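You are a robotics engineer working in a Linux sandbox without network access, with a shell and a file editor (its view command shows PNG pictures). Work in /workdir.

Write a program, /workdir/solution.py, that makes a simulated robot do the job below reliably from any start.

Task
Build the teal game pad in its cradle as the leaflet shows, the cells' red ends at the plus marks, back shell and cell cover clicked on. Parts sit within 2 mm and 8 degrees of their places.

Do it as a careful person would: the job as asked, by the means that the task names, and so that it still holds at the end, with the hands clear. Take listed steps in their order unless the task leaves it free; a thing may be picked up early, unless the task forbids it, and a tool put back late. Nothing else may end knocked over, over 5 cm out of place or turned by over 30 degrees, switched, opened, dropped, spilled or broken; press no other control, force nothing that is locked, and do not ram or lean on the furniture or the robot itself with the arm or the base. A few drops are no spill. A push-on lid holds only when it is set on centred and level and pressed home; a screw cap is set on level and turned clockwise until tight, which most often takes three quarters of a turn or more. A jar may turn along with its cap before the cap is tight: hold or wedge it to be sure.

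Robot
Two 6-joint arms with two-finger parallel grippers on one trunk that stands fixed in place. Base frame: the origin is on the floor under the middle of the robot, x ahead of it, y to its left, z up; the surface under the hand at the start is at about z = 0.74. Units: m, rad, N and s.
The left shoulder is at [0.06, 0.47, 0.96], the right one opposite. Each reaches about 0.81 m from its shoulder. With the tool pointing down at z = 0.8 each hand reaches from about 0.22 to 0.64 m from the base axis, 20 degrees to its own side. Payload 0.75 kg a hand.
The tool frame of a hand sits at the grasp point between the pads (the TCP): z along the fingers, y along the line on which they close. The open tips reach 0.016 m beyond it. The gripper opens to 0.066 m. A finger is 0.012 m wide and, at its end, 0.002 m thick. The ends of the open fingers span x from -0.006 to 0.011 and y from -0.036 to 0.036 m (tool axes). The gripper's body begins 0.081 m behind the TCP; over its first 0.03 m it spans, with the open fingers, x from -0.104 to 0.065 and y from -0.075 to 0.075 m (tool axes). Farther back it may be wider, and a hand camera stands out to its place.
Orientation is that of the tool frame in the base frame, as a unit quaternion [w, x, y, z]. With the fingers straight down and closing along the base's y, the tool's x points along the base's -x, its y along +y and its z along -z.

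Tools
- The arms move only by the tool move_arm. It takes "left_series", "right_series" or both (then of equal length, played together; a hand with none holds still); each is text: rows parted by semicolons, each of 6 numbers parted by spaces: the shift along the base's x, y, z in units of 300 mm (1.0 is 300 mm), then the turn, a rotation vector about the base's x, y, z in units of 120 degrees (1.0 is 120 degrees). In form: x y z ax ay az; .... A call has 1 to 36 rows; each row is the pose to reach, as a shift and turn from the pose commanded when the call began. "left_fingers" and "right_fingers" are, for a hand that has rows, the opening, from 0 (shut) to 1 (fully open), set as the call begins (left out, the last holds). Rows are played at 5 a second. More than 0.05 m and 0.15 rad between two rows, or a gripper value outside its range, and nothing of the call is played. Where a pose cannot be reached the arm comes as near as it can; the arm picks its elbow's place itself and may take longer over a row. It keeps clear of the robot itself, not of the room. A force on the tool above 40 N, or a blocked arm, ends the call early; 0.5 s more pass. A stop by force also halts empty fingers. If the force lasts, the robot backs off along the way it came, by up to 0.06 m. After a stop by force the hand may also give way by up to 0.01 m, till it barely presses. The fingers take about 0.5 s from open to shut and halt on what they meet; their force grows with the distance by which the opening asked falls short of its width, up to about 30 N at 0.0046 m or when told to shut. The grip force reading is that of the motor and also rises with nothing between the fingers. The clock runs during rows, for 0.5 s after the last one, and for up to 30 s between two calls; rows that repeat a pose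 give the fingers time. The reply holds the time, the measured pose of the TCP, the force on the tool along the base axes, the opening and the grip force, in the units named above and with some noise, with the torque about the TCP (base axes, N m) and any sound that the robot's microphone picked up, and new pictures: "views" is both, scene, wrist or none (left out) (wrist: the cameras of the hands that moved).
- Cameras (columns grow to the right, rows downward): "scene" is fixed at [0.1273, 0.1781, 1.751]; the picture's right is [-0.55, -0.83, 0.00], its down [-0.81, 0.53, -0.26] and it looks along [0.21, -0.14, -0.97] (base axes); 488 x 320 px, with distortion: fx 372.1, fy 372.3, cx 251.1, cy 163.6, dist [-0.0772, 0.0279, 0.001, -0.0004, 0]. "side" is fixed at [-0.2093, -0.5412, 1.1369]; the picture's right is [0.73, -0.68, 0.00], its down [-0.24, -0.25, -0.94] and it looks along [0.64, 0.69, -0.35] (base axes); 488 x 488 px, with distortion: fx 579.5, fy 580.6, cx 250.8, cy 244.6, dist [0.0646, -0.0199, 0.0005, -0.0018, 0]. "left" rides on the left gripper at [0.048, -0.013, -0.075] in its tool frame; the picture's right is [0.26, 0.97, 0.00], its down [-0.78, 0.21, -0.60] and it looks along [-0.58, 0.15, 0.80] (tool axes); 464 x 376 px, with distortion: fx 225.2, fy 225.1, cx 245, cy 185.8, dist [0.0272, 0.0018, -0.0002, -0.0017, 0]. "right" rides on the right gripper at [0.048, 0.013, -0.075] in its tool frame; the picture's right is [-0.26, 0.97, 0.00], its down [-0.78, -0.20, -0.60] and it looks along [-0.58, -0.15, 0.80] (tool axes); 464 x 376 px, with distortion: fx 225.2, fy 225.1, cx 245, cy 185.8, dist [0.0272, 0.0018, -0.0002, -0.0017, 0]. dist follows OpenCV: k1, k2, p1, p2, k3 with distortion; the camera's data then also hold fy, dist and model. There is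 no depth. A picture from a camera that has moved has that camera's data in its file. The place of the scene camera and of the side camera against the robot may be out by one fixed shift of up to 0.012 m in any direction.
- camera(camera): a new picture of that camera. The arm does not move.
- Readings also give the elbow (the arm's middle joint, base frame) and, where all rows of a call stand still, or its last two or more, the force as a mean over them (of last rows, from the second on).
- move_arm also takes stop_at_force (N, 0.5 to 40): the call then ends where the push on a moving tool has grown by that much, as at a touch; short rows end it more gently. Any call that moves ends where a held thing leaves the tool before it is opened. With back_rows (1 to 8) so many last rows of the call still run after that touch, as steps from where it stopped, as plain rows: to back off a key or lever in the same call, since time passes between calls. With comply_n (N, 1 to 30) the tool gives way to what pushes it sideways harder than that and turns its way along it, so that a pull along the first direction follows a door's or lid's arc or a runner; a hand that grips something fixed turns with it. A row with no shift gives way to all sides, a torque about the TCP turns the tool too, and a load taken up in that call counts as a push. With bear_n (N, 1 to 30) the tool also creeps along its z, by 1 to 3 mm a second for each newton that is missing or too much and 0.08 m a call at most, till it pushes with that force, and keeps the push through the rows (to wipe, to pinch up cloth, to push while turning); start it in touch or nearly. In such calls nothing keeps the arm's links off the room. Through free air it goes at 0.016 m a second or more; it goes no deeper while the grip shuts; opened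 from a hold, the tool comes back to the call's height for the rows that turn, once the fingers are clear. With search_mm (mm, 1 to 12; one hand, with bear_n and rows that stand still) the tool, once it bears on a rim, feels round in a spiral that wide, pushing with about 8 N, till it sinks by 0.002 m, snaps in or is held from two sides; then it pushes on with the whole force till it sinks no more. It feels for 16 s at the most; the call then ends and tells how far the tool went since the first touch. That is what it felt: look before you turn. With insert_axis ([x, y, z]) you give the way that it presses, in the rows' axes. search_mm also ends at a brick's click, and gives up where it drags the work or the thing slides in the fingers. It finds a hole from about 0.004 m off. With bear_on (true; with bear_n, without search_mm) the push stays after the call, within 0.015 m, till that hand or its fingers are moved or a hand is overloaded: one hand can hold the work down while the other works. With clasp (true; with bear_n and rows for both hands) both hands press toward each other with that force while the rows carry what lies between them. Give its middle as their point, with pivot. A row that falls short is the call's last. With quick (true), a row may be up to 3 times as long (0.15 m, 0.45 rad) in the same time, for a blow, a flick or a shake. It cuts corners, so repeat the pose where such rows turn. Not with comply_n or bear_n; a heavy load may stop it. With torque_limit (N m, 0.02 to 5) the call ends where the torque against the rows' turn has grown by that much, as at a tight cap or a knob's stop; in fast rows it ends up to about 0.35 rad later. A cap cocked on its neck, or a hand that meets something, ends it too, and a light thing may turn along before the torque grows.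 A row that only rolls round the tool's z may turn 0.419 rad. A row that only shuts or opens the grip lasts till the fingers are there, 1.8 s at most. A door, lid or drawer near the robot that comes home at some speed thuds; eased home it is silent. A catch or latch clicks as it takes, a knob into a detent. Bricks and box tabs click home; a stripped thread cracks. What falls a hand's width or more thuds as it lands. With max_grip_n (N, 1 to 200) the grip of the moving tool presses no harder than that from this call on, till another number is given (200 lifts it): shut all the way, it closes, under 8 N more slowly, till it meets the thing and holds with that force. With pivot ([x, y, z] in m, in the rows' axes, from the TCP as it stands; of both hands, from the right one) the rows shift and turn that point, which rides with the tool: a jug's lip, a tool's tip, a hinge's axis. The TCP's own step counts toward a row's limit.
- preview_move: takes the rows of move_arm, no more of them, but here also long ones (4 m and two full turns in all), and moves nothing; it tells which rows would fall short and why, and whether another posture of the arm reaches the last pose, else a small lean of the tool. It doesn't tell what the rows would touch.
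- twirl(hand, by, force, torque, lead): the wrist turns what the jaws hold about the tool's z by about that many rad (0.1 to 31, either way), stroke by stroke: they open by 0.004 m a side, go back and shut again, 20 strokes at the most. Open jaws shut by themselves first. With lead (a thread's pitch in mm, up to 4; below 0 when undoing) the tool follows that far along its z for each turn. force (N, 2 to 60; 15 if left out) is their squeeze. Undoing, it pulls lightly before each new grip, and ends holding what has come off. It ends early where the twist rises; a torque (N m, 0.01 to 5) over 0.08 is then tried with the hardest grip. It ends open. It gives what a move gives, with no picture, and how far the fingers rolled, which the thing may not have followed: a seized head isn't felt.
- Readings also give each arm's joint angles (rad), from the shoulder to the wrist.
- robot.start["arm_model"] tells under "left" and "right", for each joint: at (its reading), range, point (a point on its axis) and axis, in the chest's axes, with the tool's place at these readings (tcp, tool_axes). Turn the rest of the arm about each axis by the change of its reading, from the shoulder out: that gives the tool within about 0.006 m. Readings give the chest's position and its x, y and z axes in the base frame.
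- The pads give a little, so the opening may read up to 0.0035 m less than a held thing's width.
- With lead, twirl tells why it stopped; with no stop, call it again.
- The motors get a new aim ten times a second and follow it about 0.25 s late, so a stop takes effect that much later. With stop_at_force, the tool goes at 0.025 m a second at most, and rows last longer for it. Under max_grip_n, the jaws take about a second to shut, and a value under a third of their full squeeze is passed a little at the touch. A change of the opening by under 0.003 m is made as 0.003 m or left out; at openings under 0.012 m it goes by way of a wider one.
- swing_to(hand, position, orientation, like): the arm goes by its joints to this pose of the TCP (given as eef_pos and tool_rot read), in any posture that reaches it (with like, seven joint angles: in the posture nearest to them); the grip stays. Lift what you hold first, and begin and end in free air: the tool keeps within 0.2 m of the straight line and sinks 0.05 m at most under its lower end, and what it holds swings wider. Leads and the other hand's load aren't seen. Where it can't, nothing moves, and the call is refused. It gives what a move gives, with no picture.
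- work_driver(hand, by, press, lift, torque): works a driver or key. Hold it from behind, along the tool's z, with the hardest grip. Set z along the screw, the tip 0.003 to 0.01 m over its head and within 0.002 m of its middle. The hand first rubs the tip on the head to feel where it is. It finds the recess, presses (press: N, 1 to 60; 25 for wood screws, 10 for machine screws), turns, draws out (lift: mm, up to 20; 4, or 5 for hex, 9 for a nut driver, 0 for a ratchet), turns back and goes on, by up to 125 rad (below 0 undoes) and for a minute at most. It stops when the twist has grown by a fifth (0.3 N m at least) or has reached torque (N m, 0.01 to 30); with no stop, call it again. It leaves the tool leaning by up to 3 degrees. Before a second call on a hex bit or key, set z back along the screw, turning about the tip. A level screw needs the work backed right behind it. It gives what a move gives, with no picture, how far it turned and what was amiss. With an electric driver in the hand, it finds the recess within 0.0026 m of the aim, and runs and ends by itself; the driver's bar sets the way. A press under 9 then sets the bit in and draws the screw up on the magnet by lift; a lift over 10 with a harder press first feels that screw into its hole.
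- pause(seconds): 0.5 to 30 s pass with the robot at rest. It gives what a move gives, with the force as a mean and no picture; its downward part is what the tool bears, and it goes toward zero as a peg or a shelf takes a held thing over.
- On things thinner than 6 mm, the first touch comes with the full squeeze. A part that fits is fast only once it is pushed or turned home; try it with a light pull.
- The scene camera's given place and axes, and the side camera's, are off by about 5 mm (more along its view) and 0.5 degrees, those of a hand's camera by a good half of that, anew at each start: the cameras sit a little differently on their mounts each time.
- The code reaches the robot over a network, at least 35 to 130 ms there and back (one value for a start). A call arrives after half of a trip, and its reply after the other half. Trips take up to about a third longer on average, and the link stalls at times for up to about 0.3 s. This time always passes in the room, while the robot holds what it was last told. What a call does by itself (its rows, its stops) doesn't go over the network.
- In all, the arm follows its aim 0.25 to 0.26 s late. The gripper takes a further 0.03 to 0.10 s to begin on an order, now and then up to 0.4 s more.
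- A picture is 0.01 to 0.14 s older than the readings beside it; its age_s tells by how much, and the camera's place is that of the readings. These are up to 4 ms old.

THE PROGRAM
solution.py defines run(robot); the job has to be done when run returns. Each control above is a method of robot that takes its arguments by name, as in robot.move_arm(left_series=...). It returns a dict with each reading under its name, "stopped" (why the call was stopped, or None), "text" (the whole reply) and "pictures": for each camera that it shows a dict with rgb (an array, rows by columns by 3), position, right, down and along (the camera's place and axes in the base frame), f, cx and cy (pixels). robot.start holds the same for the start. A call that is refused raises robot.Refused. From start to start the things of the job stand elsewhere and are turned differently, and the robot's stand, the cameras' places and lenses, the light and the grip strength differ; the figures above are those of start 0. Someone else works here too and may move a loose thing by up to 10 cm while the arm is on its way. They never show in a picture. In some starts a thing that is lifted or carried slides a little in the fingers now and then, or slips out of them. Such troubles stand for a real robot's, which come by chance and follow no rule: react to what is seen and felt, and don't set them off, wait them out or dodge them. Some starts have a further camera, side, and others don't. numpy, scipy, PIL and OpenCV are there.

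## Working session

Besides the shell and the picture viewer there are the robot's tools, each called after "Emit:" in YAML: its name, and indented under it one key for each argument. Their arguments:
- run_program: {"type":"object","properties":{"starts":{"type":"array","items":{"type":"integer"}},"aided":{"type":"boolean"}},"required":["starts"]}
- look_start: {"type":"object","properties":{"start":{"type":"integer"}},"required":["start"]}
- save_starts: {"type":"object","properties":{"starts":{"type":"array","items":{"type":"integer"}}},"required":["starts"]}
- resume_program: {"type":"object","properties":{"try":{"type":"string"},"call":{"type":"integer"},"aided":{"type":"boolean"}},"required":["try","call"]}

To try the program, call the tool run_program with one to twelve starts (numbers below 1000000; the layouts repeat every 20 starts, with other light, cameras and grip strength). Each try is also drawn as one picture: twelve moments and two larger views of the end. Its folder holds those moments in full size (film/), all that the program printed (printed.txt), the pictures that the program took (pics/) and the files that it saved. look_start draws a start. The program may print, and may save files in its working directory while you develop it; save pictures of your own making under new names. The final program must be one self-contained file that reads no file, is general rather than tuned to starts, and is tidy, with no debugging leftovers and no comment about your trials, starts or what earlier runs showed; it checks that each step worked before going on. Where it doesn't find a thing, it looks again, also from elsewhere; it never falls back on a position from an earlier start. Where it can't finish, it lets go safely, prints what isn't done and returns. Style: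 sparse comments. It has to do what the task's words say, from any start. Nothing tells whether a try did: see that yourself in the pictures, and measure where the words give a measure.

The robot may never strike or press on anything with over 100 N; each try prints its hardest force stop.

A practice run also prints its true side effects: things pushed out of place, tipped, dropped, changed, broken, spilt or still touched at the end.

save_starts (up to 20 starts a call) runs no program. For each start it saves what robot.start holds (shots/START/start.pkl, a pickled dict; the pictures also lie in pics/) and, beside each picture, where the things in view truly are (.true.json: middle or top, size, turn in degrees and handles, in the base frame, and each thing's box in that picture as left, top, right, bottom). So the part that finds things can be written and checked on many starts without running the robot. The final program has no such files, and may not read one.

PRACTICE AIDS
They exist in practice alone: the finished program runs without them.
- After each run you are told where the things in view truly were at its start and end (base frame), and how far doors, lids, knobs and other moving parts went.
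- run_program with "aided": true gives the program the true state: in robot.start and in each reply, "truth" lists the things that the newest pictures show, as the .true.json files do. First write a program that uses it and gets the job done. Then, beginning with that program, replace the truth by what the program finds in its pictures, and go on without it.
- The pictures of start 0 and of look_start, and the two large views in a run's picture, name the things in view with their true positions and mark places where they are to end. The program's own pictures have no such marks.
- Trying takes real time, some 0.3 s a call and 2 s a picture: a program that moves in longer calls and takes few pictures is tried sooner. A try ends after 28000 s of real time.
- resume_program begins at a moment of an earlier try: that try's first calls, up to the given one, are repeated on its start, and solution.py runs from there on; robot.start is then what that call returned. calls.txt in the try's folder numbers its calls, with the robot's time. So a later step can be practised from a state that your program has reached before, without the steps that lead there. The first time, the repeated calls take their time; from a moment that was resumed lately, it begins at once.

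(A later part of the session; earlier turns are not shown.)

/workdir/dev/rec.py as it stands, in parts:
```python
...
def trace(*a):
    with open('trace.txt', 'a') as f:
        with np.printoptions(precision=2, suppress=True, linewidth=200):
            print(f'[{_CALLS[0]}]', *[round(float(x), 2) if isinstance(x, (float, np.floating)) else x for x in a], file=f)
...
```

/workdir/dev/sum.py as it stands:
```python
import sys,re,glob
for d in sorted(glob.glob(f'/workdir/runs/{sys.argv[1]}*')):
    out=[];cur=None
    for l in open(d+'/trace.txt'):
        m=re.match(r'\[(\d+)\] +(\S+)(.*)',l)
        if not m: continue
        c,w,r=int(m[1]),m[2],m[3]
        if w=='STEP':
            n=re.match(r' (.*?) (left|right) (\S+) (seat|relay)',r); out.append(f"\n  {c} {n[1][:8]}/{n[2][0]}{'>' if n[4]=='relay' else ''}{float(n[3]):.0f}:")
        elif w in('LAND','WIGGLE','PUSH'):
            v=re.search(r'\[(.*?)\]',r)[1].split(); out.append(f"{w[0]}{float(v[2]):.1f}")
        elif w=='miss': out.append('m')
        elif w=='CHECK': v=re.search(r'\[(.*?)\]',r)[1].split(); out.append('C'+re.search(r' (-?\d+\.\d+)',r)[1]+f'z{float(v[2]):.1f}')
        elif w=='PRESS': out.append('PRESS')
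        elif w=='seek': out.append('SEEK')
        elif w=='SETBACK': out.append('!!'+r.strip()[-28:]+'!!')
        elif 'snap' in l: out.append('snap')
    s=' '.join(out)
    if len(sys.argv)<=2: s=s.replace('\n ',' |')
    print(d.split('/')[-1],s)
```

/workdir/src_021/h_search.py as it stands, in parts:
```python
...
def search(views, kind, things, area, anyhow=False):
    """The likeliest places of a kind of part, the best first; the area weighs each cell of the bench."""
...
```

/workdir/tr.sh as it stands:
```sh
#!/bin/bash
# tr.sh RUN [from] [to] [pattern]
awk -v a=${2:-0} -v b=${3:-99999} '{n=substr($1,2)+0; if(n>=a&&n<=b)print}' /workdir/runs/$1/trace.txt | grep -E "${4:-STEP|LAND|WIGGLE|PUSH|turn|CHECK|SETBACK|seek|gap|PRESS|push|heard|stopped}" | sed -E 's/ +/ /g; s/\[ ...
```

```bash
cd /workdir && python dev/sum.py 022; python dev/sum.py 021
```

```text
022_start47  | 49 pink key/l2: L4.1 L0.1 C0.74z1.9 C0.74z0.7  | 69 orange k/r>7: !!ange key is not where it was!! SEEK SEEK  | 80 orange k/r>8:  | 91 orange k/l3: m L3.6 L0.9 C0.72z0.4  | 114 purple k/r6: L3.6 L-0.1 C0.46z1.7 C0.48z0.4  | 136 white ke/r>6: m  | 152 white ke/l2: m L3.2 L-1.2 C0.29z0.6 C0.36z0.3  | 179 menu key/l5: SEEK SEEK SEEK  | 207 menu key/r>7: SEEK  | 210 menu key/r>7:  | 221 menu key/l3: L0.9 C0.55z0.2  | 238 menu key/linf: SEEK SEEK SEEK  | 267 menu key/r4: L3.1 L0.2 C0.41z1.7 C0.43z0.9  | 291 cross ke/r2: L4.1 L-0.4 C0.58z-0.7  | 310 motor/l0: L5.1 P-1.2 C0.62z0.3 C0.63z0.8  | 335 motor/r0: L4.5 P-1.5 C0.22z-1.0 C0.39z0.5  | 360 shoulder/r>7:  | 372 shoulder/l4: m L8.2 L8.2 W1.6 C0.12z5.4 C0.1z3.7 !!ulder key is not in its seat!! SEEK  | 403 shoulder/r>9:  | 415 shoulder/l4: L7.9 L7.9 W8.0 W7.7 L7.9 L7.7 W3.8 L0.6 C0.17z3.4 C0.15z4.2 !!ulder key is not in its seat!! SEEK  | 451 shoulder/l9: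 m m m m L8.6 L6.8 W-0.3 C0.51z3.0 C0.59z1.5  | 486 shoulder/linf: !!oulder key cannot be reached!! SEEK  | 489 shoulder/linf: !!oulder key cannot be reached!! SEEK  | 492 shoulder/linf: !!oulder key cannot be reached!! SEEK  | 495 shoulder/linf: !!oulder key cannot be reached!!
022_start48  | 49 pink key/r4: L7.0 W5.7 L5.7 W-0.2 C0.65z1.1  | 68 orange k/r3: L3.7 L0.2 C0.4z0.8 C0.52z0.8  | 88 purple k/r2: L7.3 W4.3 L2.2 C0.41z0.4 C0.44z-0.1  | 110 white ke/r2: L5.0 W1.6 C0.39z1.2 C0.41z0.9  | 131 menu key/r2: L3.1 L-0.0 C0.42z0.0 C0.43z0.2  | 152 menu key/r1: !!menu key slid in the fingers!!  | 167 menu key/r1: L5.3 W5.3 W5.1 !!menu key slid in the fingers!!  | 188 menu key/r2: L2.9 L-3.0 C0.34z1.1 C0.31z0.8  | 207 cross ke/r13: SEEK  | 213 cross ke/r13: !!grip on the cross key failed!! SEEK SEEK SEEK  | 254 cross ke/r13: SEEK  | 260 cross ke/r13: L4.4 L3.2 C0.59z-0.8  | 279 motor/r1: L2.9 P-1.5 C0.69z-0.3  | 301 motor/r0: !!he motor slid in the fingers!!  | 314 motor/r0: L7.3 W3.5 P0.5 C0.6z0.6 C0.58z0.7 PRESS C0.63z0.3 C0.62z0.2  | 357 shoulder/r5: L8.1 L8.1 W8.0 W7.8 L8.2 L7.7 W8.0 W7.8 L8.0 L8.3 W7.9 W7.6 L7.9 L1.3 C0.52z1.8 C0.57z0.3  | 402 shoulder/r2: L10.5 W9.6 W4.2 L2.8 C0.56z0.3  | 422 square p/l5: L4.0 W1.6 L1.9 C0.81z2.6 C0.78z2.5 PRESS C0.76z2.7 C0.75z2.6 !!quare pad does not sit right!!  | 459 square p/l11: m m m L3.0 L2.5 W4.2 W4.3 L2.5 L2.6 W2.3 W4.5 L2.9 L2.8 W3.9 W4.2 L2.9 L2.5 W4.4 W3.9 !!he square pad does not go in!!  | 515 square p/r4: L4.1 W3.3 W4.6 L3.2 L2.4 W4.6 W2.8 L2.3 W2.4 W1.8 C0.72z2.8 C0.73z2.7 PRESS C0.76z2.9 C0.75z2.8 !!quare pad does not sit right!!  | 562 square p/r10: L3.1 L2.5 W4.6 W2.7 L2.1 W2.2 W2.5 C0.72z2.9 C0.72z2.8 PRESS C0.76z3.0 C0.75z2.8 !!quare pad does not sit right!!
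022_start49  | 49 pink key/r>6:  | 60 pink key/l2: L3.4 L0.3 C0.56z0.6  | 78 orange k/l1: L4.9 L-0.1 C0.77z0.4  | 95 purple k/l2: m m L3.0 L1.5 C0.38z0.5 C0.44z0.1  | 122 white ke/l1: L4.0 L-0.0 C0.54z0.4  | 139 menu key/r>5: m  | 155 menu key/l1: L2.3 L-0.3 C0.55z0.2  | 173 menu key/r>7: m  | 189 menu key/l2: L3.6 L-0.4 C0.3z-0.3 C0.33z0.1  | 213 cross ke/r5: m m m L5.4 L5.3 W1.5 L0.6 C0.67z-0.9  | 245 motor/l0: m L4.6 P-1.4 C0.51z1.5 C0.61z0.7  | 274 motor/l1: L6.7 W6.7 W6.9 P4.2 P0.5 C0.0z6.0 C0.02z4.9 !!the motor is not in its seat!! SEEK SEEK SEEK !!no motor is to be seen!! SEEK !!no motor is to be seen!! SEEK  | 373 motor/l18: SEEK SEEK SEEK !!no motor is to be seen!!
022_start50  | 49 pink key/r>7:  | 60 pink key/l3: m L6.1 W4.0 L2.1 C0.75z1.4 C0.74z0.8  | 86 orange k/r>7: m  | 103 orange k/l3: !!ange key is not where it was!! SEEK SEEK  | 114 orange k/l4: m m L3.7 L1.8 C0.66z0.6  | 139 purple k/r>9: m m  | 160 purple k/l4: L1.1 C0.61z1.0  | 178 white ke/r>5:  | 190 white ke/l2: m L6.1 W3.2 L0.2 C0.46z0.7  | 213 menu key/r>8:  | 225 menu key/l4: L1.4 L-0.5 C0.53z0.4  | 244 menu key/r>13: m m  | 264 menu key/l9: m L5.1 W-0.3 C0.48z0.1  | 290 cross ke/r6: !!grip on the cross key failed!! SEEK  | 305 cross ke/r6: L4.7 L2.6 C0.69z-0.9  | 323 motor/l1: L4.5 P-1.5 C0.74z-0.5 C0.71z-0.4  | 348 motor/r4: L4.0 P-2.1 C0.58z-1.2 C0.68z-0.7  | 374 shoulder/l5: m m m L9.5 W8.7 W8.5 L8.6 L5.2 L2.7 C0.63z-0.1  | 411 shoulder/r>23: m  | 427 shoulder/l20: !!ft arm stopped: out of reach!! !!ft arm stopped: out of reach!! !! no way there; nothing moved!! !! no way there; nothing moved!!
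022_start53  | 49 pink key/r>10:  | 62 pink key/l4: L3.7 L0.8 C0.74z0.9  | 81 orange k/r>7:  | 93 orange k/l3: m L2.5 L0.7 C0.7z0.6  | 115 purple k/r>12: m m  | 137 purple k/l4: m L5.2 W1.2 C0.63z0.2  | 161 white ke/r>6:  | 173 white ke/l2: L2.7 L0.1 C0.47z0.8  | 191 menu key/r>9:  | 203 menu key/l5: L1.3 L1.2 C0.41z0.5 C0.47z0.2 PRESS C0.51z0.4  | 237 menu key/r>12:  | 249 menu key/l9: L4.8 W4.8 W4.6 L1.6 L-0.4 C0.37z-0.1 C0.45z-0.0  | 283 cross ke/r7: L3.5 L3.9 W4.6 W4.7 L7.0 W2.1 L3.8 W4.7 W4.2 C0.61z-0.6  | 311 motor/l1: m L5.2 P-1.3 C0.77z-0.5 C0.73z-0.1  | 341 motor/r2: L6.8 W6.2 W6.9 P6.3 L3.6 P-1.1 C0.68z-0.9  | 378 shoulder/r>8: m  | 394 shoulder/l5: m m m L6.5 L6.7 W-2.0 C0.64z0.8 SEEK  | 443 shoulder/linf: SEEK SEEK  | 452 shoulder/linf: !!oulder key cannot be reached!! SEEK SEEK  | 461 shoulder/linf: !!oulder key cannot be reached!! SEEK SEEK  | 470 shoulder/linf: !!oulder key cannot be reached!! SEEK SEEK  | 479 shoulder/linf: !!oulder key cannot be reached!!
022_start54  | 49 pink key/r>8:  | 60 pink key/l4: !!pink key is not where it was!! SEEK SEEK SEEK  | 88 pink key/linf: !!e pink key cannot be reached!! SEEK  | 91 pink key/linf: !!e pink key cannot be reached!! SEEK  | 94 pink key/linf: !!e pink key cannot be reached!!
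021_start302  | 49 motor/l1: m L5.4 L5.0 P-1.2 C0.71z-0.5  | 77 motor/r1: L6.6 W6.4 W6.4 L5.5 W5.7 W4.6 C0.91z1.4  | 101 shoulder/l5: L9.6 W6.9 L6.3 W3.8 L2.3 W-0.0 C0.71z0.8  | 121 shoulder/r12: L8.3 L8.3 W8.0 W8.2 L7.5 L3.8 L-0.3 C0.74z-1.3  | 147 board/l1: m L2.6 L-0.7 C0.77z-1.0  | 168 cell/l2: L8.1 C0.87z3.1 PRESS snap  | 192 cell/l13: L6.8 L5.8 C0.78z4.4 C0.72z2.3 PRESS snap  | 216 back she/l>9:  | 228 back she/l1: L1.9 C0.77z-0.1 PRESS snap  | 256 cover/l1: L2.3 C0.87z2.8 PRESS snap
021_start304  | 49 motor/l1: m m L5.2 P-0.8 C0.7z-0.8  | 78 motor/r0: L4.9 P-1.8 C0.76z-0.4  | 99 shoulder/r>11:  | 111 shoulder/l7: m L8.3 L1.4 L-0.6 C0.68z0.7 C0.79z-0.6  | 133 shoulder/r6: L6.4 L2.8 L1.1 C0.66z0.1  | 151 board/l>9:  | 165 board/r3: L6.1 W3.7 L-0.3 C0.74z-0.5  | 183 cell/r3: m m L4.6 L4.0 C0.71z2.1 PRESS snap  | 214 cell/l13: m L7.0 C0.58z3.4 PRESS snap  | 242 back she/r>10: m  | 258 back she/r2: L1.6 C0.74z4.4 C0.83z4.3 C0.75z3.7 PRESS snap  | 286 cover/l4: L2.3 C0.85z2.5 PRESS snap
021_start313  | 52 motor/l1: m L3.8 P-1.9 C0.77z-1.5  | 78 motor/r2: m L9.2 W6.6 L4.5 P-2.7 C0.91z-1.3  | 107 shoulder/r>11: m m  | 127 shoulder/l7: m m m L10.7 W10.1 W-1.1 C0.23z0.0 C0.34z0.4 SEEK  | 175 shoulder/l>46: SEEK SEEK SEEK  | 202 shoulder/l>52: SEEK SEEK SEEK  | 229 shoulder/linf: SEEK  | 233 shoulder/linf: !!oulder key cannot be reached!! SEEK  | 236 shoulder/linf: !!oulder key cannot be reached!! SEEK SEEK SEEK  | 265 shoulder/l>70:
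021_start43  | 46 pink key/r6: L2.2 L2.0 W0.4 C0.66z-0.3  | 62 orange k/r8: m L3.8 L1.1 C0.66z0.3  | 82 purple k/r4: m L1.2 L0.8 C0.58z-0.5  | 102 white ke/r5: L3.0 L-0.1 C0.77z0.4  | 117 menu key/r4: L3.8 L1.8 W-1.1 C0.75z-0.1  | 133 menu key/r3: L2.2 L-0.6 C0.6z-0.1  | 153 cross ke/r3: L5.3 L1.3 L-0.1 C0.61z-0.6  | 169 motor/r3: m L4.7 P-0.8 C0.88z-1.1  | 193 motor/r0: !!he motor slid in the fingers!!  | 207 motor/r0: m L5.7 W3.2 P-0.7 C0.81z-0.0  | 232 shoulder/r12: L10.8 W6.9 L2.1 L2.0 W1.9 W1.8 C0.6z0.8  | 251 shoulder/r5: L9.0 L5.7 L1.1 C0.59z0.6  | 267 square p/l7: m L2.0 L0.4 C0.97z0.4  | 288 square p/l>7: m  | 303 square p/r3: m L0.6 C0.9z0.7  | 323 narrow p/l5: L5.8 W9.4 W9.2 L0.4 C0.97z0.3  | 346 board/l14: m m m m !!the grip on the board failed!! SEEK  | 370 board/l14: m m m L4.6 L1.0 C0.57z0.1  | 397 cell/r2: L6.0 L5.4 C0.78z4.2 PRESS snap  | 420 cell/r13: m L5.0 L3.9 C0.69z3.8 PRESS snap  | 448 back she/r8: L2.0 C0.85z2.0 PRESS snap  | 475 cover/l8: L1.6 C0.86z2.6 PRESS snap
021_start44  | 48 pink key/l4: L4.5 L-0.7 C0.83z0.5  | 65 orange k/r>8:  | 77 orange k/l4: m L3.2 L0.3 C0.82z-0.2  | 98 purple k/r6: m m L3.8 L4.5 W5.7 W2.9 L2.2 W-0.4 C0.73z-0.4  | 126 white ke/r>9: !!hite key is not where it was!! SEEK  | 131 white ke/r9: m m m L3.2 L1.4 W1.3 W2.7 L4.8 L2.8 W2.6 W2.2 C0.65z-0.3  | 170 menu key/l5: !! grip on the menu key failed!!  | 180 menu key/r8: L2.6 L-0.2 C0.92z-0.4 SEEK SEEK  | 206 menu key/r3: L2.3 L-1.5 C0.91z-0.3  | 225 cross ke/r2: L6.1 L1.3 L0.4 C0.76z-0.2  | 241 motor/l1: L3.0 P-1.8 C0.74z-0.5  | 262 motor/r0: m m L4.8 P-3.1 C0.71z-0.6  | 291 shoulder/r>10: m  | 308 shoulder/l7: m m m L9.6 W8.1 L7.9 W4.7 L3.6 W0.9 C0.35z-0.5  | 340 shoulder/r6: L8.8 L7.8 W3.7 L4.1 W3.1 W2.5 L12.1 W10.8 L6.8 L4.4 W5.8 W3.5 L2.7 W3.3 !!lder key slid in the fingers!!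  | 377 shoulder/r7: L8.7 L8.2 W8.4 W8.2 L8.2 L7.0 W1.8 L-0.2 C0.7z1.6  | 402 square p/l5: L4.3 W4.2 W3.1 L2.0 L0.3 C0.96z0.6  | 425 square p/l>8:  | 437 square p/r4: L-0.0 C0.89z0.0  | 453 narrow p/l3: m m m m L3.7 W2.4 L1.3 W0.3 C0.97z0.2  | 484 board/l>9:  | 497 board/r3: m L5.8 W5.2 W3.6 L3.5 W5.0 W3.9 L1.1 C0.73z2.4 C0.78z1.8 C0.46z1.2  | 529 cell/r3: m m m L5.0 L5.7 C0.79z4.3 C0.8z4.9 C0.51z2.5 PRESS snap  | 568 cell/l13: m m L6.8 L2.9 L1.0 C0.38z-0.3 PRESS snap  | 601 back she/l>10: m m m  | 625 back she/r2: L2.2 C0.81z0.2 C0.79z0.9 C0.7z-1.9 PRESS PRESS PRESS !!ack shell does not sit right!! SEEK  | 690 back she/linf: !!back shell cannot be reached!! SEEK SEEK SEEK !!no back shell is to be seen!! SEEK !!no back shell is to be seen!!
021_start45  | 49 pink key/l6: m m m m L6.4 W5.5 W0.2 C0.73z-0.1  | 79 orange k/r>7:  | 91 orange k/l4: m L2.2 L0.5 C0.73z-0.1  | 112 purple k/r6: m L6.2 W6.0 W5.0 L6.0 W6.0 W5.9 L1.9 L2.3 W-0.0 C0.59z0.1  | 147 white ke/r>8: m  | 164 white ke/l2: m L3.8 L0.1 C0.73z0.8  | 184 menu key/r7: L2.1 L-0.6 C0.82z-0.5  | 200 menu key/r3: m L2.4 L-0.0 C0.76z-0.1  | 223 cross ke/r1: L5.6 L2.7 L0.1 C0.71z0.0  | 239 motor/l2: m L4.7 P-1.6 C0.79z-0.9  | 264 motor/r0: m L5.5 L4.9 P-1.5 C0.77z-0.8  | 293 shoulder/r>10:  | 304 shoulder/l6: m L11.5 W11.8 W11.4 L8.4 L3.6 L2.6 W2.9 W2.6 L10.6 W6.6 L3.2 L1.6 W1.7 W1.6 C0.62z0.7 C0.66z1.9 C0.75z1.7 !!ulder key does not sit right!!  | 346 shoulder/r>10:  | 358 shoulder/l6: m m L18.8 W19.1 W17.9 L14.3 W15.2 W14.9 L15.0 W16.6 W15.6 L14.9 W14.9 W14.5 !! shoulder key does not go in!!  | 408 shoulder/l6: L13.0 W13.0 W12.4 L18.4 W20.3 W19.5 !!lder key slid in the fingers!!  | 435 shoulder/l7: L15.6 W16.2 W15.7 L15.5 W16.0 W15.5 L15.7 W16.0 W15.7 !!lder key slid in the fingers!!
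```

```bash
cd /workdir && ls dev runs | head -200 | tr '\n' ' '; cat dev/show.py; cat dev/crop.py; cat dev/t57.py
```

```text
dev: cal9.py col.py colplot.py crop.py crops.py data.py det.py e1.py e2.py e3.py e4.py e5.py ed.py eng.py fingerfit.py kin.py lib0.py logs.py mkref.py models.py ortho.py plot.py rank.py rec.py sets.py shellfit.py show.py sp.py sum.py sv.py t1.py t10.py t11.py t12.py t13.py t14.py t15.py t16.py t17.py t18.py t19.py t2.py t20.py t21.py t22.py t23.py t24.py t25.py t26.py t27.py t28.py t29.py t3.py t30.py t31.py t32.py t33.py t34.py t35.py t36.py t37.py t38.py t39.py t4.py t40.py t41.py t42.py t43.py t44.py t45.py t46.py t47.py t48.py t49.py t5.py t50.py t51.py t52.py t53.py t54.py t55.py t56.py t57.py t58.py t59.py t6.py t60.py t7.py t8.py t9.py v8.py x1.py x2.py x3.py x4.py x5.py x6.py  runs: 002_start7 003_start0 004_start0 005_start0 006_start0 007_start10 007_start11 007_start6 007_start8 008_start0 008_start11 008_start6 008_start9 009_start20 009_start21 009_start22 009_start23 009_start24 009_start25 009_start26 009_start28 009_start29 009_start31 010_start20 010_start26 010_start28 010_start29 011_start0 011_start1 011_start2 011_start3 012_start6 013_start46 014_start112 014_start118 014_start201 014_start212 014_start218 014_start41 015_start212 016_start212 017_start212 018_start212 019_start212 020_start104 020_start105 020_start307 020_start409 020_start42 020_start43 021_start302 021_start304 021_start313 021_start43 021_start44 021_start45 022_start47 022_start48 022_start49 022_start50 022_start53 022_start54 exec(open('/workdir/dev/logs.py').read())
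K={k.name:k for k in [*KEYS.values(),MENU,CROSS,MOTOR,SHOULDER,SQUARE,NARROW,BOARD,CELL,BACK,COVER,FRONT]}
def show(run,cs,s=3,half=(70,60),cols=4,full=False,plain=False,only=None,gam=.7,on=False):
    L=readlog(run);ims=[]
    for c in cs:
        S=[l for l in L if l['what']=='sight' and l['call']==c]
        call=[l for l in L if l['what']=='call' and l['call']==c][0]
        if not call['reply'].get('pictures'): continue
        side=S[0]['side'] if S else next(iter(call['reply']['pictures']))
        mount=([l['mount'] for l in L if l['what']=='sight' and l['side']==side]+[dummy_arm(side).mount])[0]
        p=logpic(run,c,side,L,mount,S[0]['camera'] if S else None)
        if only: S=[l for l in S if only in l['kind']]
        items=[(K[l['kind']].shape,inverse(p.pose)@l['pose']) for l in S]
        tip=p.project(carry(inverse(mount),TIP))-(0,15)
        if on and S: tip=p.pixels(carry(S[0]['pose'],K[S[0]['kind']].shape.middle))
        f=np.vstack([np.linspace(a,b,8) for a,b in zip(finger_section(16.5),np.roll(finger_section(16.5),2,0))])
        items.append(p.project(carry(inverse(mount),on_fingers(f,p.gap).reshape(-1,3))))
        box=None if full else np.r_[tip-half,tip+half]
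        ims.append(label(draw(p,[] if plain else items,s,box,gam),f'{c} '+' '.join(f"{l['kind'][:4]}:{l['support']:.2f}" for l in S)))
    tile(ims,cols)
if __name__=='__main__':
    a=sys.argv;o=eval('dict('+(a[3] if len(a)>3 else '')+')');show(a[1],eval(a[2]),**o)
exec(open('/workdir/dev/logs.py').read())
# crop.py RUN "[calls]" "(x,y,z) in shell frame" options: crops round a shell point using the last good shell fit of that call
def crop(run,cs,at,s=4,half=(45,40),cols=4,gam=.6,seat=None):
    L=readlog(run);ims=[]
    for c in cs:
        S=[l for l in L if l['what']=='sight' and l['call']==c and l['kind']=='front shell']
        if not S: continue
        l=S[-1];p=logpic(run,c,l['side'],L,l['mount'],l['camera']);m=p.pixels(carry(l['pose'],at))
        items=[] if seat is None else [(STEPS[seat].kind.shape,inverse(p.pose)@l['pose']@STEPS[seat].seat)]
        ims.append(label(draw(p,items,s,np.r_[m-half,m+half],gam),f"{c} {l['support']:.2f}"))
    tile(ims,cols)
a=sys.argv;crop(a[1],eval(a[2]),eval(a[3]),**eval('dict('+(a[4] if len(a)>4 else '')+')'))
exec(open('/workdir/dev/logs.py').read())
import time
K={k.name:k for k in [*KEYS.values(),MENU,CROSS,MOTOR,SHOULDER,SQUARE,NARROW,BOARD,CELL,BACK,COVER,FRONT,CRADLE]}
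def state(run,c):
    A=arms_of(run);arms=list(A.values())
    fs=sorted(glob.glob(f'/workdir/runs/{run}/states/*.pkl'),key=lambda f:abs(int(f.split('/')[-1][:-4])-c))
    st=pickle.load(open(fs[0],'rb'))
    return arms,[Thing(K[n],T,None if s is None else STEPS[s],*L) for n,T,s,*L in st['things']]
if __name__=='__main__':
  for run,c,steps in (('021_start43',232,STEPS[9:11]),('021_start44',291,STEPS[9:11]),('021_start45',293,STEPS[9:11]),('021_start313',107,STEPS[9:11]),('021_start43',346,STEPS[14:15]),('021_start44',484,STEPS[14:15])):
    arms,things=state(run,c)
    for step in steps:
        t=[t for t in things if t.kind is step.kind and t.local is None][0]
        t0=time.time();p=plan_transfer(arms,things,t,lifted(things[0].pose@step.seat,step.slack),lambda:[np.array([310.,0]),np.array([350.,150])],3)
        R=Relief([o for o in things if o is not t],p.put[:3,3])
        print(run,p.arm.side,round(p.cost,1),p.seats,p.width,carry(p.grasp,TIP).round(1),round(angle(p.pick[:3,2],-Z)),round(angle(p.put[:3,2],-Z)),'stroke',R.stroke(p.put,p.width),round(time.time()-t0,1))
```

```bash
cd /workdir && W=170 ./tr.sh 022_start49 274 315 "." | head -70; python dev/show.py 022_start49 "[303,304,305,306,307,308,309,310,311]" "s=2,half=(110,90),cols=3,gam=.6"
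```

```text
[274] base 0.72 520 [0.49 0.95 0.08 -0.18 -0.07 0.1]
[274] CHECK motor 0.61 [0.53 -0.53 0.69 0.95 -1.67 -0.01] [0.65, 0.7, 0.71, 0.68, 0.69]
[274] STEP motor left 1.08 seat lean 12.26 12.12 [595.5 175.06 752.53] width 13.6 True at [-0.83 0. 12.09]
[275] see 0.7 61 [0.49 0.38 -0.03 0. 0.01 0.]
[276] see 0.49 60 [-1.71 -0.94 -0. -0.05 0.05 -0.]
[277] see 0.44 60 [0.11 0.12 -0. 0.01 -0.01 0.]
[278] see 0.37 62 [-0.13 0.28 -0.01 0.08 -0.01 0.]
[279] gap 12.5 13.6 30.0 miss [-1.34 -1.26 0.74 0.39 -0.26 0.27]
[280] held 0.69 33 [-0.45 -0.08 -1.41 -0.03 -7.51 -0.01]
[282] held 0.46 32 [-0.06 -0.11 -0.02 -0.06 0.22 -0.02]
[282] base 0.79 473 [0.39 -1.06 0.09 0.19 0.12 -0.1]
[282] ERR motor [-4.22 0.84 24.54 -0. 0.29 0.07] [-2.72 -1.25 1.3]
[283] held 0.5 31 [0.02 0.03 0. 0.03 -0.1 0.01]
[283] base 0.81 444 [0.01 0.06 0.1 -0.02 0.02 0.03]
[283] ERR motor [1.38 1.36 17.68 -0.05 -0.49 -0.09] [-5.91 -0.56 1.2]
[284] held 0.48 31 [0.01 0.05 -0. 0.04 -0.11 0.01]
[284] base 0.8 437 [-0.06 -0.23 -0.14 -0.08 0.01 0.01]
[284] ERR motor [0.46 -0.25 13.04 -0.1 -0.3 0.06] [1.47 0.99 1.7]
[285] held 0.54 31 [-0.02 -0.02 -0.01 0.01 -0.1 0.]
[285] base 0.83 413 [0.17 0.12 -0.19 0.02 -0.01 0.]
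[285] ERR motor [0.85 -0.2 8.37 -0.12 0.19 0.39] [-6.86 -0.3 1.3]
[286] held 0.62 25 [0.02 0.03 0. 0.03 0.01 0.01]
[286] base 0.81 397 [0.15 -0.08 -0.02 0.02 0.02 0.05]
[286] LAND motor [1.4 -0.31 6.74 -0.39 0. 0.33] [-0.25 1.11 9.3]
[287] held 0.6 24 [0.09 0.06 0.04 0.03 -0.15 0.01]
[287] base 0.8 382 [0.63 0.04 0.14 0.01 -0. 0.17]
[287] WIGGLE motor [1.99 -0.38 6.71 -0.48 -0.31 -0.13] [-3.07 -0.58 6.]
[288] held 0.47 29 [-0.04 0.02 -0.02 0.01 -0.1 0.]
[288] base 0.79 374 [-0.05 -0.06 0.02 -0.01 -0. -0.1]
[288] WIGGLE motor [2.47 -0.16 6.87 -0.18 -0.13 -0.1] [-7.28 -1.12 5.]
[290] push 7 0.0 [0.21 -0.29 0.22] [-2.43 -1.37 15.4]
[291] push 11 0.0 [0.67 -0.03 0.09] [2.39 1.01 18.7]
[292] push 15 0.0 [0.28 -0.86 -0.56] [4.25 0.12 20.1]
[293] push 19 0.08 [-0.08 -0.39 -1.89] [4.5 0.43 20.8]
[294] held 0.56 28 [-0.05 0.28 -0.07 0.17 0.2 0.06]
[294] base 0.8 364 [0.39 0.32 0.05 0.02 -0.02 -0.1]
[294] PUSH motor [2.36 -0.51 4.15 -0.92 -0.55 0.03] [-3.03 -0.22 6.9]
[296] push 7 0.0 [0.39 -0.3 -0.36] [-5.31 -0.15 10.5]
[297] push 11 -0.39 [0.59 -0.23 -0.32] [-0.58 0.87 14.7]
[298] push 15 -0.39 [0.81 0.24 -0.14] [-2.84 -0.77 16.3]
[299] push 19 -0.39 [1.22 -0.2 -0.05] [-2.44 -0.45 18.7]
[300] push 23 -0.39 [0.85 -0.08 -0.81] [2.51 0.52 20.2]
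[301] push 27 -0.39 [0.51 0.19 -3.18] [-0.58 0.09 21.2]
[302] held 0.71 28 [-0.17 0.64 -0.18 0.29 0.29 0.11]
[302] base 0.8 339 [-0.24 0.21 0.16 0.03 0.01 -0.01]
[302] PUSH motor [1.47 -0.54 0.51 -0.21 -0.51 -0.32] [-6.88 -0.16 2.]
[305] base 0.73 322 [-0.14 -0.06 -0.07 0.08 -0.03 0.03]
[306] base 0.68 516 [0.3 -0.27 -0.07 -0.14 -0.05 0.03]
[307] base 0.67 380 [-0.71 0.51 -0.26 0.08 -0.05 -0.1]
[307] CHECK motor 0.0 [1.22 0.37 6.01 -1.57 -4.9 -0.06] [0.6, 0.43, 0.42]
[309] base 0.7 495 [0.5 -0.57 0.22 0.15 -0.13 -0.1]
[311] base 0.69 470 [-0.19 0.89 -0.32 -0.3 0.08 0.16]
[311] CHECK motor 0.02 [1.02 0.47 4.92 -2. -5.62 -0.06] [0.59, 0.43, 0.42, 0.33, 0.37]
[311] SETBACK the motor is not in its seat
[314] seek motor 60 0.24@[433. 28. 765.] up0.04 0.16@[415. 37. 763.] up-0.03
```

View /workdir/tmp/a.png

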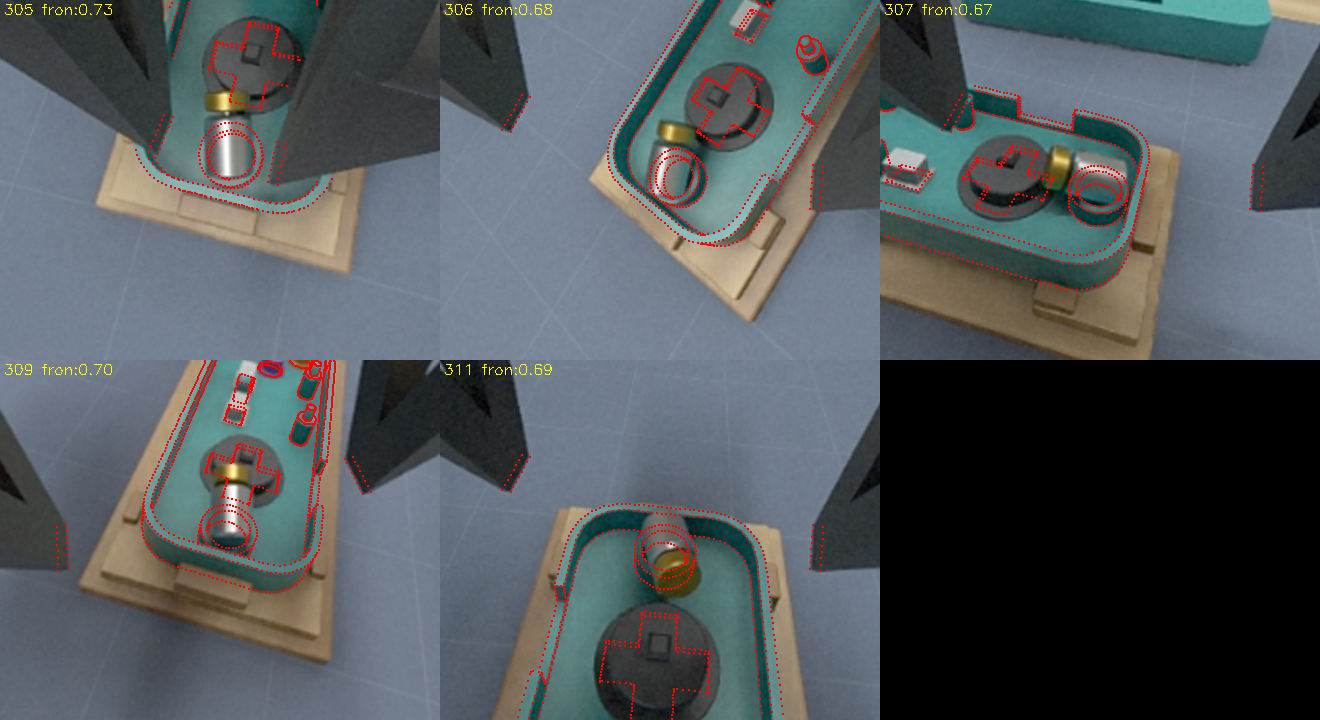

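```bash
cd /workdir && python dev/show.py 022_start49 "[278,280,282,285,286,288,294,302]" "s=3,half=(55,55),cols=4,gam=.6,only='motor'"
```

```text
(no output)
```

View /workdir/tmp/a.png

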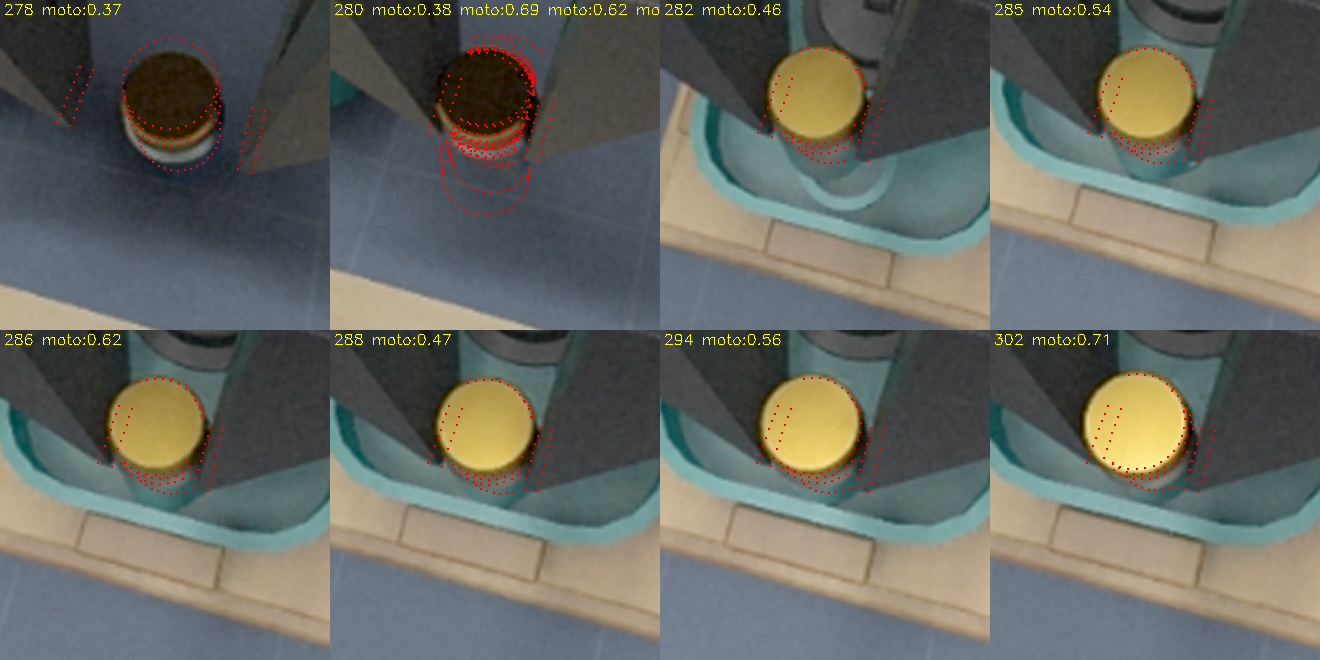

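```bash
cd /workdir && cat > dev/t61.py <<'E'
import re,glob,numpy as np
for d in sorted(glob.glob('/workdir/runs/02[012]*')):
    kind=None;since=0;last=''
    for l in open(d+'/trace.txt'):
        m=re.match(r'\[(\d+)\] +(\S+)(.*)',l)
        if not m: continue
        c,w,r=int(m[1]),m[2],m[3]
        if w=='STEP': kind=re.match(r' (.*?) (left|right)',r)[1]; since=0; last=''
        if w in('LAND','WIGGLE','PUSH'): last=w
        if w=='held':
            since+=1
            v=np.array(re.search(r'\[(.*?)\]',r)[1].split(),float); s=float(r.split()[0])
            if np.abs(v[:3]).max()>1.5 or np.abs(v[3:]).max()>4 or s<0.3:
                print(d[-11:],c,kind[:9],since,last,s,v.round(1))
E
python dev/t61.py | sed -E 's/ +/ /g' | awk '{print}' | head -120
```

```text
20_start104 105 cross key 2 0.54 [-0. 0. -0.1 -3.5 -0.1 38.1]
20_start104 106 cross key 3 0.48 [ 0. -0.1 -0.2 3.3 -0.3 -33.6]
20_start104 107 cross key 4 0.47 [ 0.2 0.2 -0.1 -0.4 0. 5.2]
20_start104 109 cross key 6 0.5 [ -0. 0. 0.1 1.6 0.1 -16.9]
20_start104 110 cross key 7 LAND 0.55 [ 0.4 0.1 0. -0.5 0.1 7.3]
20_start104 111 cross key 8 WIGGLE 0.55 [ 0.1 -0. 0. -1.1 0.2 13.6]
20_start104 113 cross key 10 WIGGLE 0.55 [ -0. -0. 0. 1. 0.1 -13.1]
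20_start104 114 cross key 11 WIGGLE 0.52 [-0. 0.1 -0.1 0.5 -0.2 -6.6]
20_start104 115 cross key 12 WIGGLE 0.55 [ 0. 0. -0.2 -0.6 -0.2 7.6]
20_start104 116 cross key 13 WIGGLE 0.54 [ 0. -0.1 0. -3.5 -0.1 41. ]
20_start104 117 cross key 14 LAND 0.48 [ -0.1 -0.1 0.1 3.2 0.5 -39.4]
20_start104 118 cross key 15 LAND 0.5 [-0. 0. 0.1 -1.9 -0. 25.1]
20_start104 119 cross key 16 LAND 0.46 [ -0. -0.1 0. 2.7 0.1 -35.7]
20_start104 120 cross key 17 LAND 0.51 [ 0.1 0.2 -0.2 -1.3 -0.5 16.3]
20_start104 121 cross key 18 LAND 0.51 [-0. -0.1 0.1 0.4 0. -5.6]
20_start104 122 cross key 19 LAND 0.52 [-0.1 -0. 0. -2.6 -0.2 27.7]
20_start104 123 cross key 20 LAND 0.5 [ 1. -0.1 0.3 -2.2 -0.3 23.4]
20_start104 146 cross key 1 0.51 [ 0. -0.1 0.1 -1.6 0.8 18.6]
20_start104 147 cross key 2 0.53 [ -0.1 -0.2 0.3 0.8 0.4 -13.1]
20_start104 150 cross key 5 0.52 [-0. -0. -0. 0.4 -0.1 -5.6]
20_start104 151 cross key 6 0.54 [-0. -0. 0.1 -1.1 0.1 14. ]
20_start104 152 cross key 7 LAND 0.57 [ 0. -0. 0.1 2.4 -0.1 -34. ]
20_start104 153 cross key 8 WIGGLE 0.58 [-0. 0.1 0. -1.2 -0.2 15.7]
20_start104 154 cross key 9 WIGGLE 0.56 [-0.1 -0.1 0.2 -0.8 -0. 10.2]
20_start104 155 cross key 10 WIGGLE 0.51 [-0. 0. -0. 0.6 0.1 -6.8]
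20_start104 156 cross key 11 WIGGLE 0.53 [ 0. -0. -0. 0.4 0. -5. ]
20_start104 157 cross key 12 WIGGLE 0.54 [ 0.1 0.1 -0.2 0.7 0.1 -6.9]
20_start104 158 cross key 13 WIGGLE 0.58 [ 0. -0.1 0. -0.5 0.2 8.4]
20_start104 159 cross key 14 LAND 0.6 [ -0. -0.1 0. 1.4 -0.1 -19.8]
20_start104 215 motor 2 0.43 [ 0.4 0.2 -4. 0. -1. 0. ]
20_start104 232 motor 2 0.4 [ 0.1 -0.3 1.8 -0.2 3.3 -0. ]
20_start104 258 motor 9 LAND 0.54 [ 0.2 0.3 -3.4 0. 1.7 0. ]
20_start104 259 motor 10 WIGGLE 0.28 [ 0. 0.4 -0. 0.2 0.2 0. ]
20_start104 259 motor 11 WIGGLE 0.45 [-2.4 -0.3 0. -0.2 3.5 0. ]
20_start105 106 cross key 4 0.51 [ 0. -0.1 0.1 0.2 -0.1 -4.1]
20_start105 107 cross key 5 0.53 [ 0. 0. -0.1 0.3 -0. -4.3]
20_start105 108 cross key 6 0.6 [ 0.1 0. -0. -0.6 -0.1 7.5]
20_start105 109 cross key 7 LAND 0.59 [-0.3 -0. -0. -0.7 0.2 8.5]
20_start105 282 square pa 1 0.89 [ 0.8 0. -3. 0.2 0.1 -0. ]
020_start42 168 menu key 2 0.48 [-1.4 0. -0.3 -0. -4.1 0.1]
020_start42 209 menu key 15 LAND 0.0 [ 0. 0. 0. -0. 0. 0.]
020_start42 218 cross key 1 0.15 [ 1.2 0.2 0.6 0. -1.1 0. ]
020_start42 218 cross key 2 0.29 [ 2.3 0.1 -1.6 0. -13.5 0. ]
020_start42 219 cross key 3 0.1 [ 0.2 -0.1 0.1 -0. -0.2 -0. ]
020_start42 219 cross key 4 0.32 [ 3.4 0.2 7.4 0. 12.6 0. ]
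020_start42 220 cross key 5 0.09 [ 0.2 -0.1 0.1 -0. -0.2 -0. ]
020_start42 220 cross key 6 0.34 [ 4.3 0.3 6. 0. 15.6 0. ]
020_start42 221 cross key 7 0.1 [ 0.2 -0. 0.1 0. -0.2 0. ]
020_start42 221 cross key 8 0.34 [ 4.6 0.5 5.1 0. 15.5 0. ]
020_start42 222 cross key 9 0.11 [ 0.3 -0. 0.1 -0. -0.2 -0. ]
020_start42 222 cross key 10 0.27 [ 3.5 0. 0.9 -0. 4.2 -0. ]
020_start42 223 cross key 11 0.13 [ 0.4 -0. 0.2 -0. -0.4 -0. ]
020_start42 223 cross key 12 0.32 [3.3 0.1 2. 0. 4.4 0. ]
020_start42 224 cross key 13 LAND 0.13 [ 0.3 -0. 0.2 -0. -0.3 -0. ]
020_start42 224 cross key 14 LAND 0.3 [ 4. 0. -0.1 0. 5.8 0. ]
020_start42 225 cross key 15 LAND 0.11 [ 0.2 -0.1 0. -0. -0.2 -0. ]
020_start42 225 cross key 16 LAND 0.3 [ 3.4 0.2 7.6 0. 12.6 0. ]
020_start42 226 cross key 17 LAND 0.11 [ 0.2 0. -0. -0. -0.3 -0. ]
020_start42 226 cross key 18 LAND 0.32 [ 4. 0.2 6.6 0.1 15.3 0. ]
020_start42 227 cross key 19 LAND 0.1 [ 0.2 0. 0.1 0. -0.2 0. ]
020_start42 227 cross key 20 LAND 0.34 [ 4.4 0.2 6.1 0.1 16.8 0. ]
020_start42 228 cross key 21 LAND 0.11 [ 0.2 -0. 0.1 -0. -0.2 -0. ]
020_start42 228 cross key 22 LAND 0.39 [ 1.8 -0.4 6.4 -6. -9.8 13.6]
020_start42 229 cross key 23 LAND 0.1 [ 0.2 0. 0.1 -0. -0.2 -0. ]
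020_start42 229 cross key 24 LAND 0.32 [ 2.7 0. 3.7 -0. 3. -0. ]
020_start42 230 cross key 25 LAND 0.14 [ 0.2 -0. 0.1 0. -0.2 -0. ]
020_start42 230 cross key 26 LAND 0.32 [ 4.6 0.1 -1.9 0. 6.7 0. ]
020_start42 231 cross key 27 LAND 0.08 [ 0.2 -0. 0.1 -0. -0.2 -0. ]
020_start42 231 cross key 28 LAND 0.3 [ 3.9 0.5 5.8 0. 12.3 0. ]
020_start42 232 cross key 29 LAND 0.12 [ 0.3 -0.1 0.2 -0. -0.2 -0. ]
020_start42 232 cross key 30 LAND 0.27 [ 2.2 0.2 -0.7 0. -12.1 0. ]
020_start42 233 cross key 31 LAND 0.11 [ 0.2 -0. 0. -0. -0.2 -0. ]
020_start42 233 cross key 32 LAND 0.34 [ 4.5 0.3 5.9 0. 16.7 0. ]
020_start42 234 cross key 33 LAND 0.11 [ 0.8 -0.1 0.4 -0. -0.7 -0. ]
020_start42 234 cross key 34 LAND 0.31 [3.3 0.2 4.4 0. 8.2 0. ]
020_start42 235 cross key 35 LAND 0.13 [ 0.6 0. 0.3 -0. -0.6 0. ]
020_start42 235 cross key 36 LAND 0.32 [3.4 0.2 1.9 0.1 5. 0. ]
020_start42 236 cross key 37 LAND 0.13 [ 0.4 -0. 0.2 -0. -0.4 0. ]
020_start42 236 cross key 38 LAND 0.31 [3.3 0. 0.8 0. 2.6 0. ]
020_start42 237 cross key 39 LAND 0.11 [ 0.2 0. 0. -0. -0.2 -0. ]
020_start42 237 cross key 40 LAND 0.35 [ 4.3 0.2 6.6 -3.1 16.4 18.6]
020_start42 238 cross key 41 LAND 0.11 [ 0.2 -0. 0.1 -0. -0.2 -0. ]
020_start42 238 cross key 42 LAND 0.29 [ 2.3 -0.3 -2.6 -0.1 -18.4 -0. ]
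020_start42 239 cross key 43 LAND 0.11 [ 0.2 -0. 0. -0. -0.3 -0. ]
020_start42 239 cross key 44 LAND 0.34 [ 4.5 0.2 6.1 0.1 17.2 0. ]
020_start42 240 cross key 45 LAND 0.12 [ 0.2 0. 0. -0. -0.3 -0. ]
020_start42 240 cross key 46 LAND 0.31 [ 3.9 0.2 -0.8 0. 3.6 0. ]
020_start42 241 cross key 47 LAND 0.11 [-0. -0.1 -0.1 -0. 0. -0. ]
020_start42 241 cross key 48 LAND 0.32 [3.6 0.2 3.5 0. 8.6 0. ]
020_start42 242 cross key 49 LAND 0.13 [ 0.4 0. 0.3 0. -0.3 0. ]
020_start42 242 cross key 50 LAND 0.32 [ 4.6 0.1 -1.1 0. 7.4 0. ]
020_start42 243 cross key 51 LAND 0.1 [ 0.1 0.1 -0.1 0. -0.2 0. ]
020_start42 243 cross key 52 LAND 0.3 [ 3.3 0.2 7.7 0. 11.6 0. ]
020_start42 244 cross key 53 LAND 0.09 [ 0.4 -0.1 0.2 -0. -0.4 -0. ]
020_start42 244 cross key 54 LAND 0.32 [ 4.4 0.3 5.4 0. 15.8 0. ]
020_start42 245 cross key 55 LAND 0.1 [ 0.1 0. -0. 0. -0.2 -0. ]
020_start42 245 cross key 56 LAND 0.32 [ 4.2 0.3 6.4 0.1 15.1 0. ]
020_start42 246 cross key 57 LAND 0.11 [ 0.3 0.1 0.2 0. -0.3 0. ]
020_start42 246 cross key 58 LAND 0.3 [3.4 0.1 5.1 0. 9. 0. ]
020_start42 247 cross key 59 LAND 0.09 [ 0.3 0. 0.1 -0. -0.3 -0. ]
020_start42 247 cross key 60 LAND 0.32 [ 2.6 -0. 4.4 -0. 3.7 -0. ]
020_start42 248 cross key 61 LAND 0.12 [ 0.6 0.2 0.3 0. -0.5 0. ]
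020_start42 248 cross key 62 LAND 0.31 [2.8 0.1 2.5 0. 1.7 0. ]
020_start42 249 cross key 63 LAND 0.11 [ 0.2 0. 0. 0. -0.2 0. ]
020_start42 249 cross key 64 LAND 0.36 [ 4.5 0.1 6.7 -3. 17.4 18.9]
020_start42 250 cross key 65 LAND 0.11 [ 0.3 -0. 0.2 0. -0.2 0. ]
020_start42 250 cross key 66 LAND 0.28 [ 2.5 0.5 3.2 0.2 -3. 0. ]
020_start42 251 cross key 67 LAND 0.1 [ 0.5 -0.1 0.3 -0. -0.5 -0. ]
020_start42 251 cross key 68 LAND 0.32 [ 4.6 0.4 4.9 0. 15.1 0. ]
020_start42 252 cross key 69 LAND 0.12 [ 0.2 -0.1 0. -0. -0.2 -0. ]
020_start42 252 cross key 70 LAND 0.31 [ 2. -0.7 4. -0.2 -11.8 -0.1]
020_start42 253 cross key 71 LAND 0.1 [ 0.3 -0.2 0.1 -0. -0.2 -0. ]
020_start42 253 cross key 72 LAND 0.32 [3.4 0.1 3.7 0. 7.3 0. ]
020_start42 254 cross key 73 LAND 0.11 [ 0. -0. -0.1 -0. 0. -0. ]
020_start42 254 cross key 74 LAND 0.31 [ 3.1 0. -1.3 0. -4.4 0. ]
020_start42 256 cross key 75 LAND 0.09 [ 0.3 0.1 0.1 0. -0.2 0. ]
020_start42 256 cross key 76 LAND 0.3 [ 4. 0.2 8.3 0.1 16.6 0. ]
020_start42 266 cross key 1 0.71 [-1.6 -0.2 1.9 -0.5 -0.7 0.7]
21_start313 153 shoulder 8 WIGGLE 0.73 [-3.3 0. 6.5 0. -3. -0. ]
021_start43 199 motor 1 0.71 [ -5. -0. -1.7 0. -14.7 0. ]
```

```bash
cd /workdir && sed -i 's/02\[012\]\*/02[12]*/' dev/t61.py && python dev/t61.py | sed -E 's/ +/ /g' | grep -v "021_start45 4[0-9][0-9]" | head -70
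```

```text
21_start313 153 shoulder 8 WIGGLE 0.73 [-3.3 0. 6.5 0. -3. -0. ]
021_start43 199 motor 1 0.71 [ -5. -0. -1.7 0. -14.7 0. ]
021_start44 158 white key 8 LAND 0.78 [-1.6 0.1 -0.9 -0. -8.6 -0. ]
021_start44 356 shoulder 9 WIGGLE 0.55 [ 1.6 0. -3.4 -0.1 -4.2 0.1]
021_start45 75 pink key 7 LAND 0.62 [ -3.1 -0.2 -1.5 -0. -18. -0. ]
022_start47 86 orange ke 1 0.64 [ -1.9 0.1 -1. 0. -13.5 0. ]
022_start47 87 orange ke 2 0.52 [ 1.2 0.1 -1.8 0. 2.9 0. ]
022_start48 144 menu key 7 LAND 0.0 [0. 0. 0. 0. 0. 0.]
022_start48 159 menu key 1 0.58 [ -2.6 -0.2 -3.2 -0. -33. -0. ]
022_start48 177 menu key 5 0.61 [ -2.9 -0.2 -2.3 -0. -31.8 -0.1]
022_start48 200 menu key 7 LAND 0.42 [12.9 0.1 3.4 0. 22.8 0. ]
022_start48 267 cross key 1 0.66 [ 2.3 -0.1 1.1 -0.2 -0.5 -0.1]
022_start48 307 motor 1 0.6 [ -5.6 0. -2.4 0. -17.7 0. ]
022_start48 323 motor 4 0.65 [ -4.3 0.3 -2. 0.2 -13.2 0. ]
022_start48 394 shoulder 31 LAND 0.62 [ 6. 0. 3.3 0. 25.2 -0. ]
022_start49 280 motor 1 0.69 [-0.4 -0.1 -1.4 -0. -7.5 -0. ]
022_start50 434 shoulder 1 0.64 [ 0.6 0.1 0.4 -0.2 5. 0.3]
022_start53 334 motor 7 LAND 0.78 [ 2.2 -0.3 -2.2 -0.2 6.8 -0. ]
022_start53 417 shoulder 5 0.79 [-2.8 -0. 3.4 0.1 -7.1 -0.2]
022_start54 56 pink key 2 0.47 [ 1.8 -0.1 0.4 -0. 7.2 -0. ]
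```

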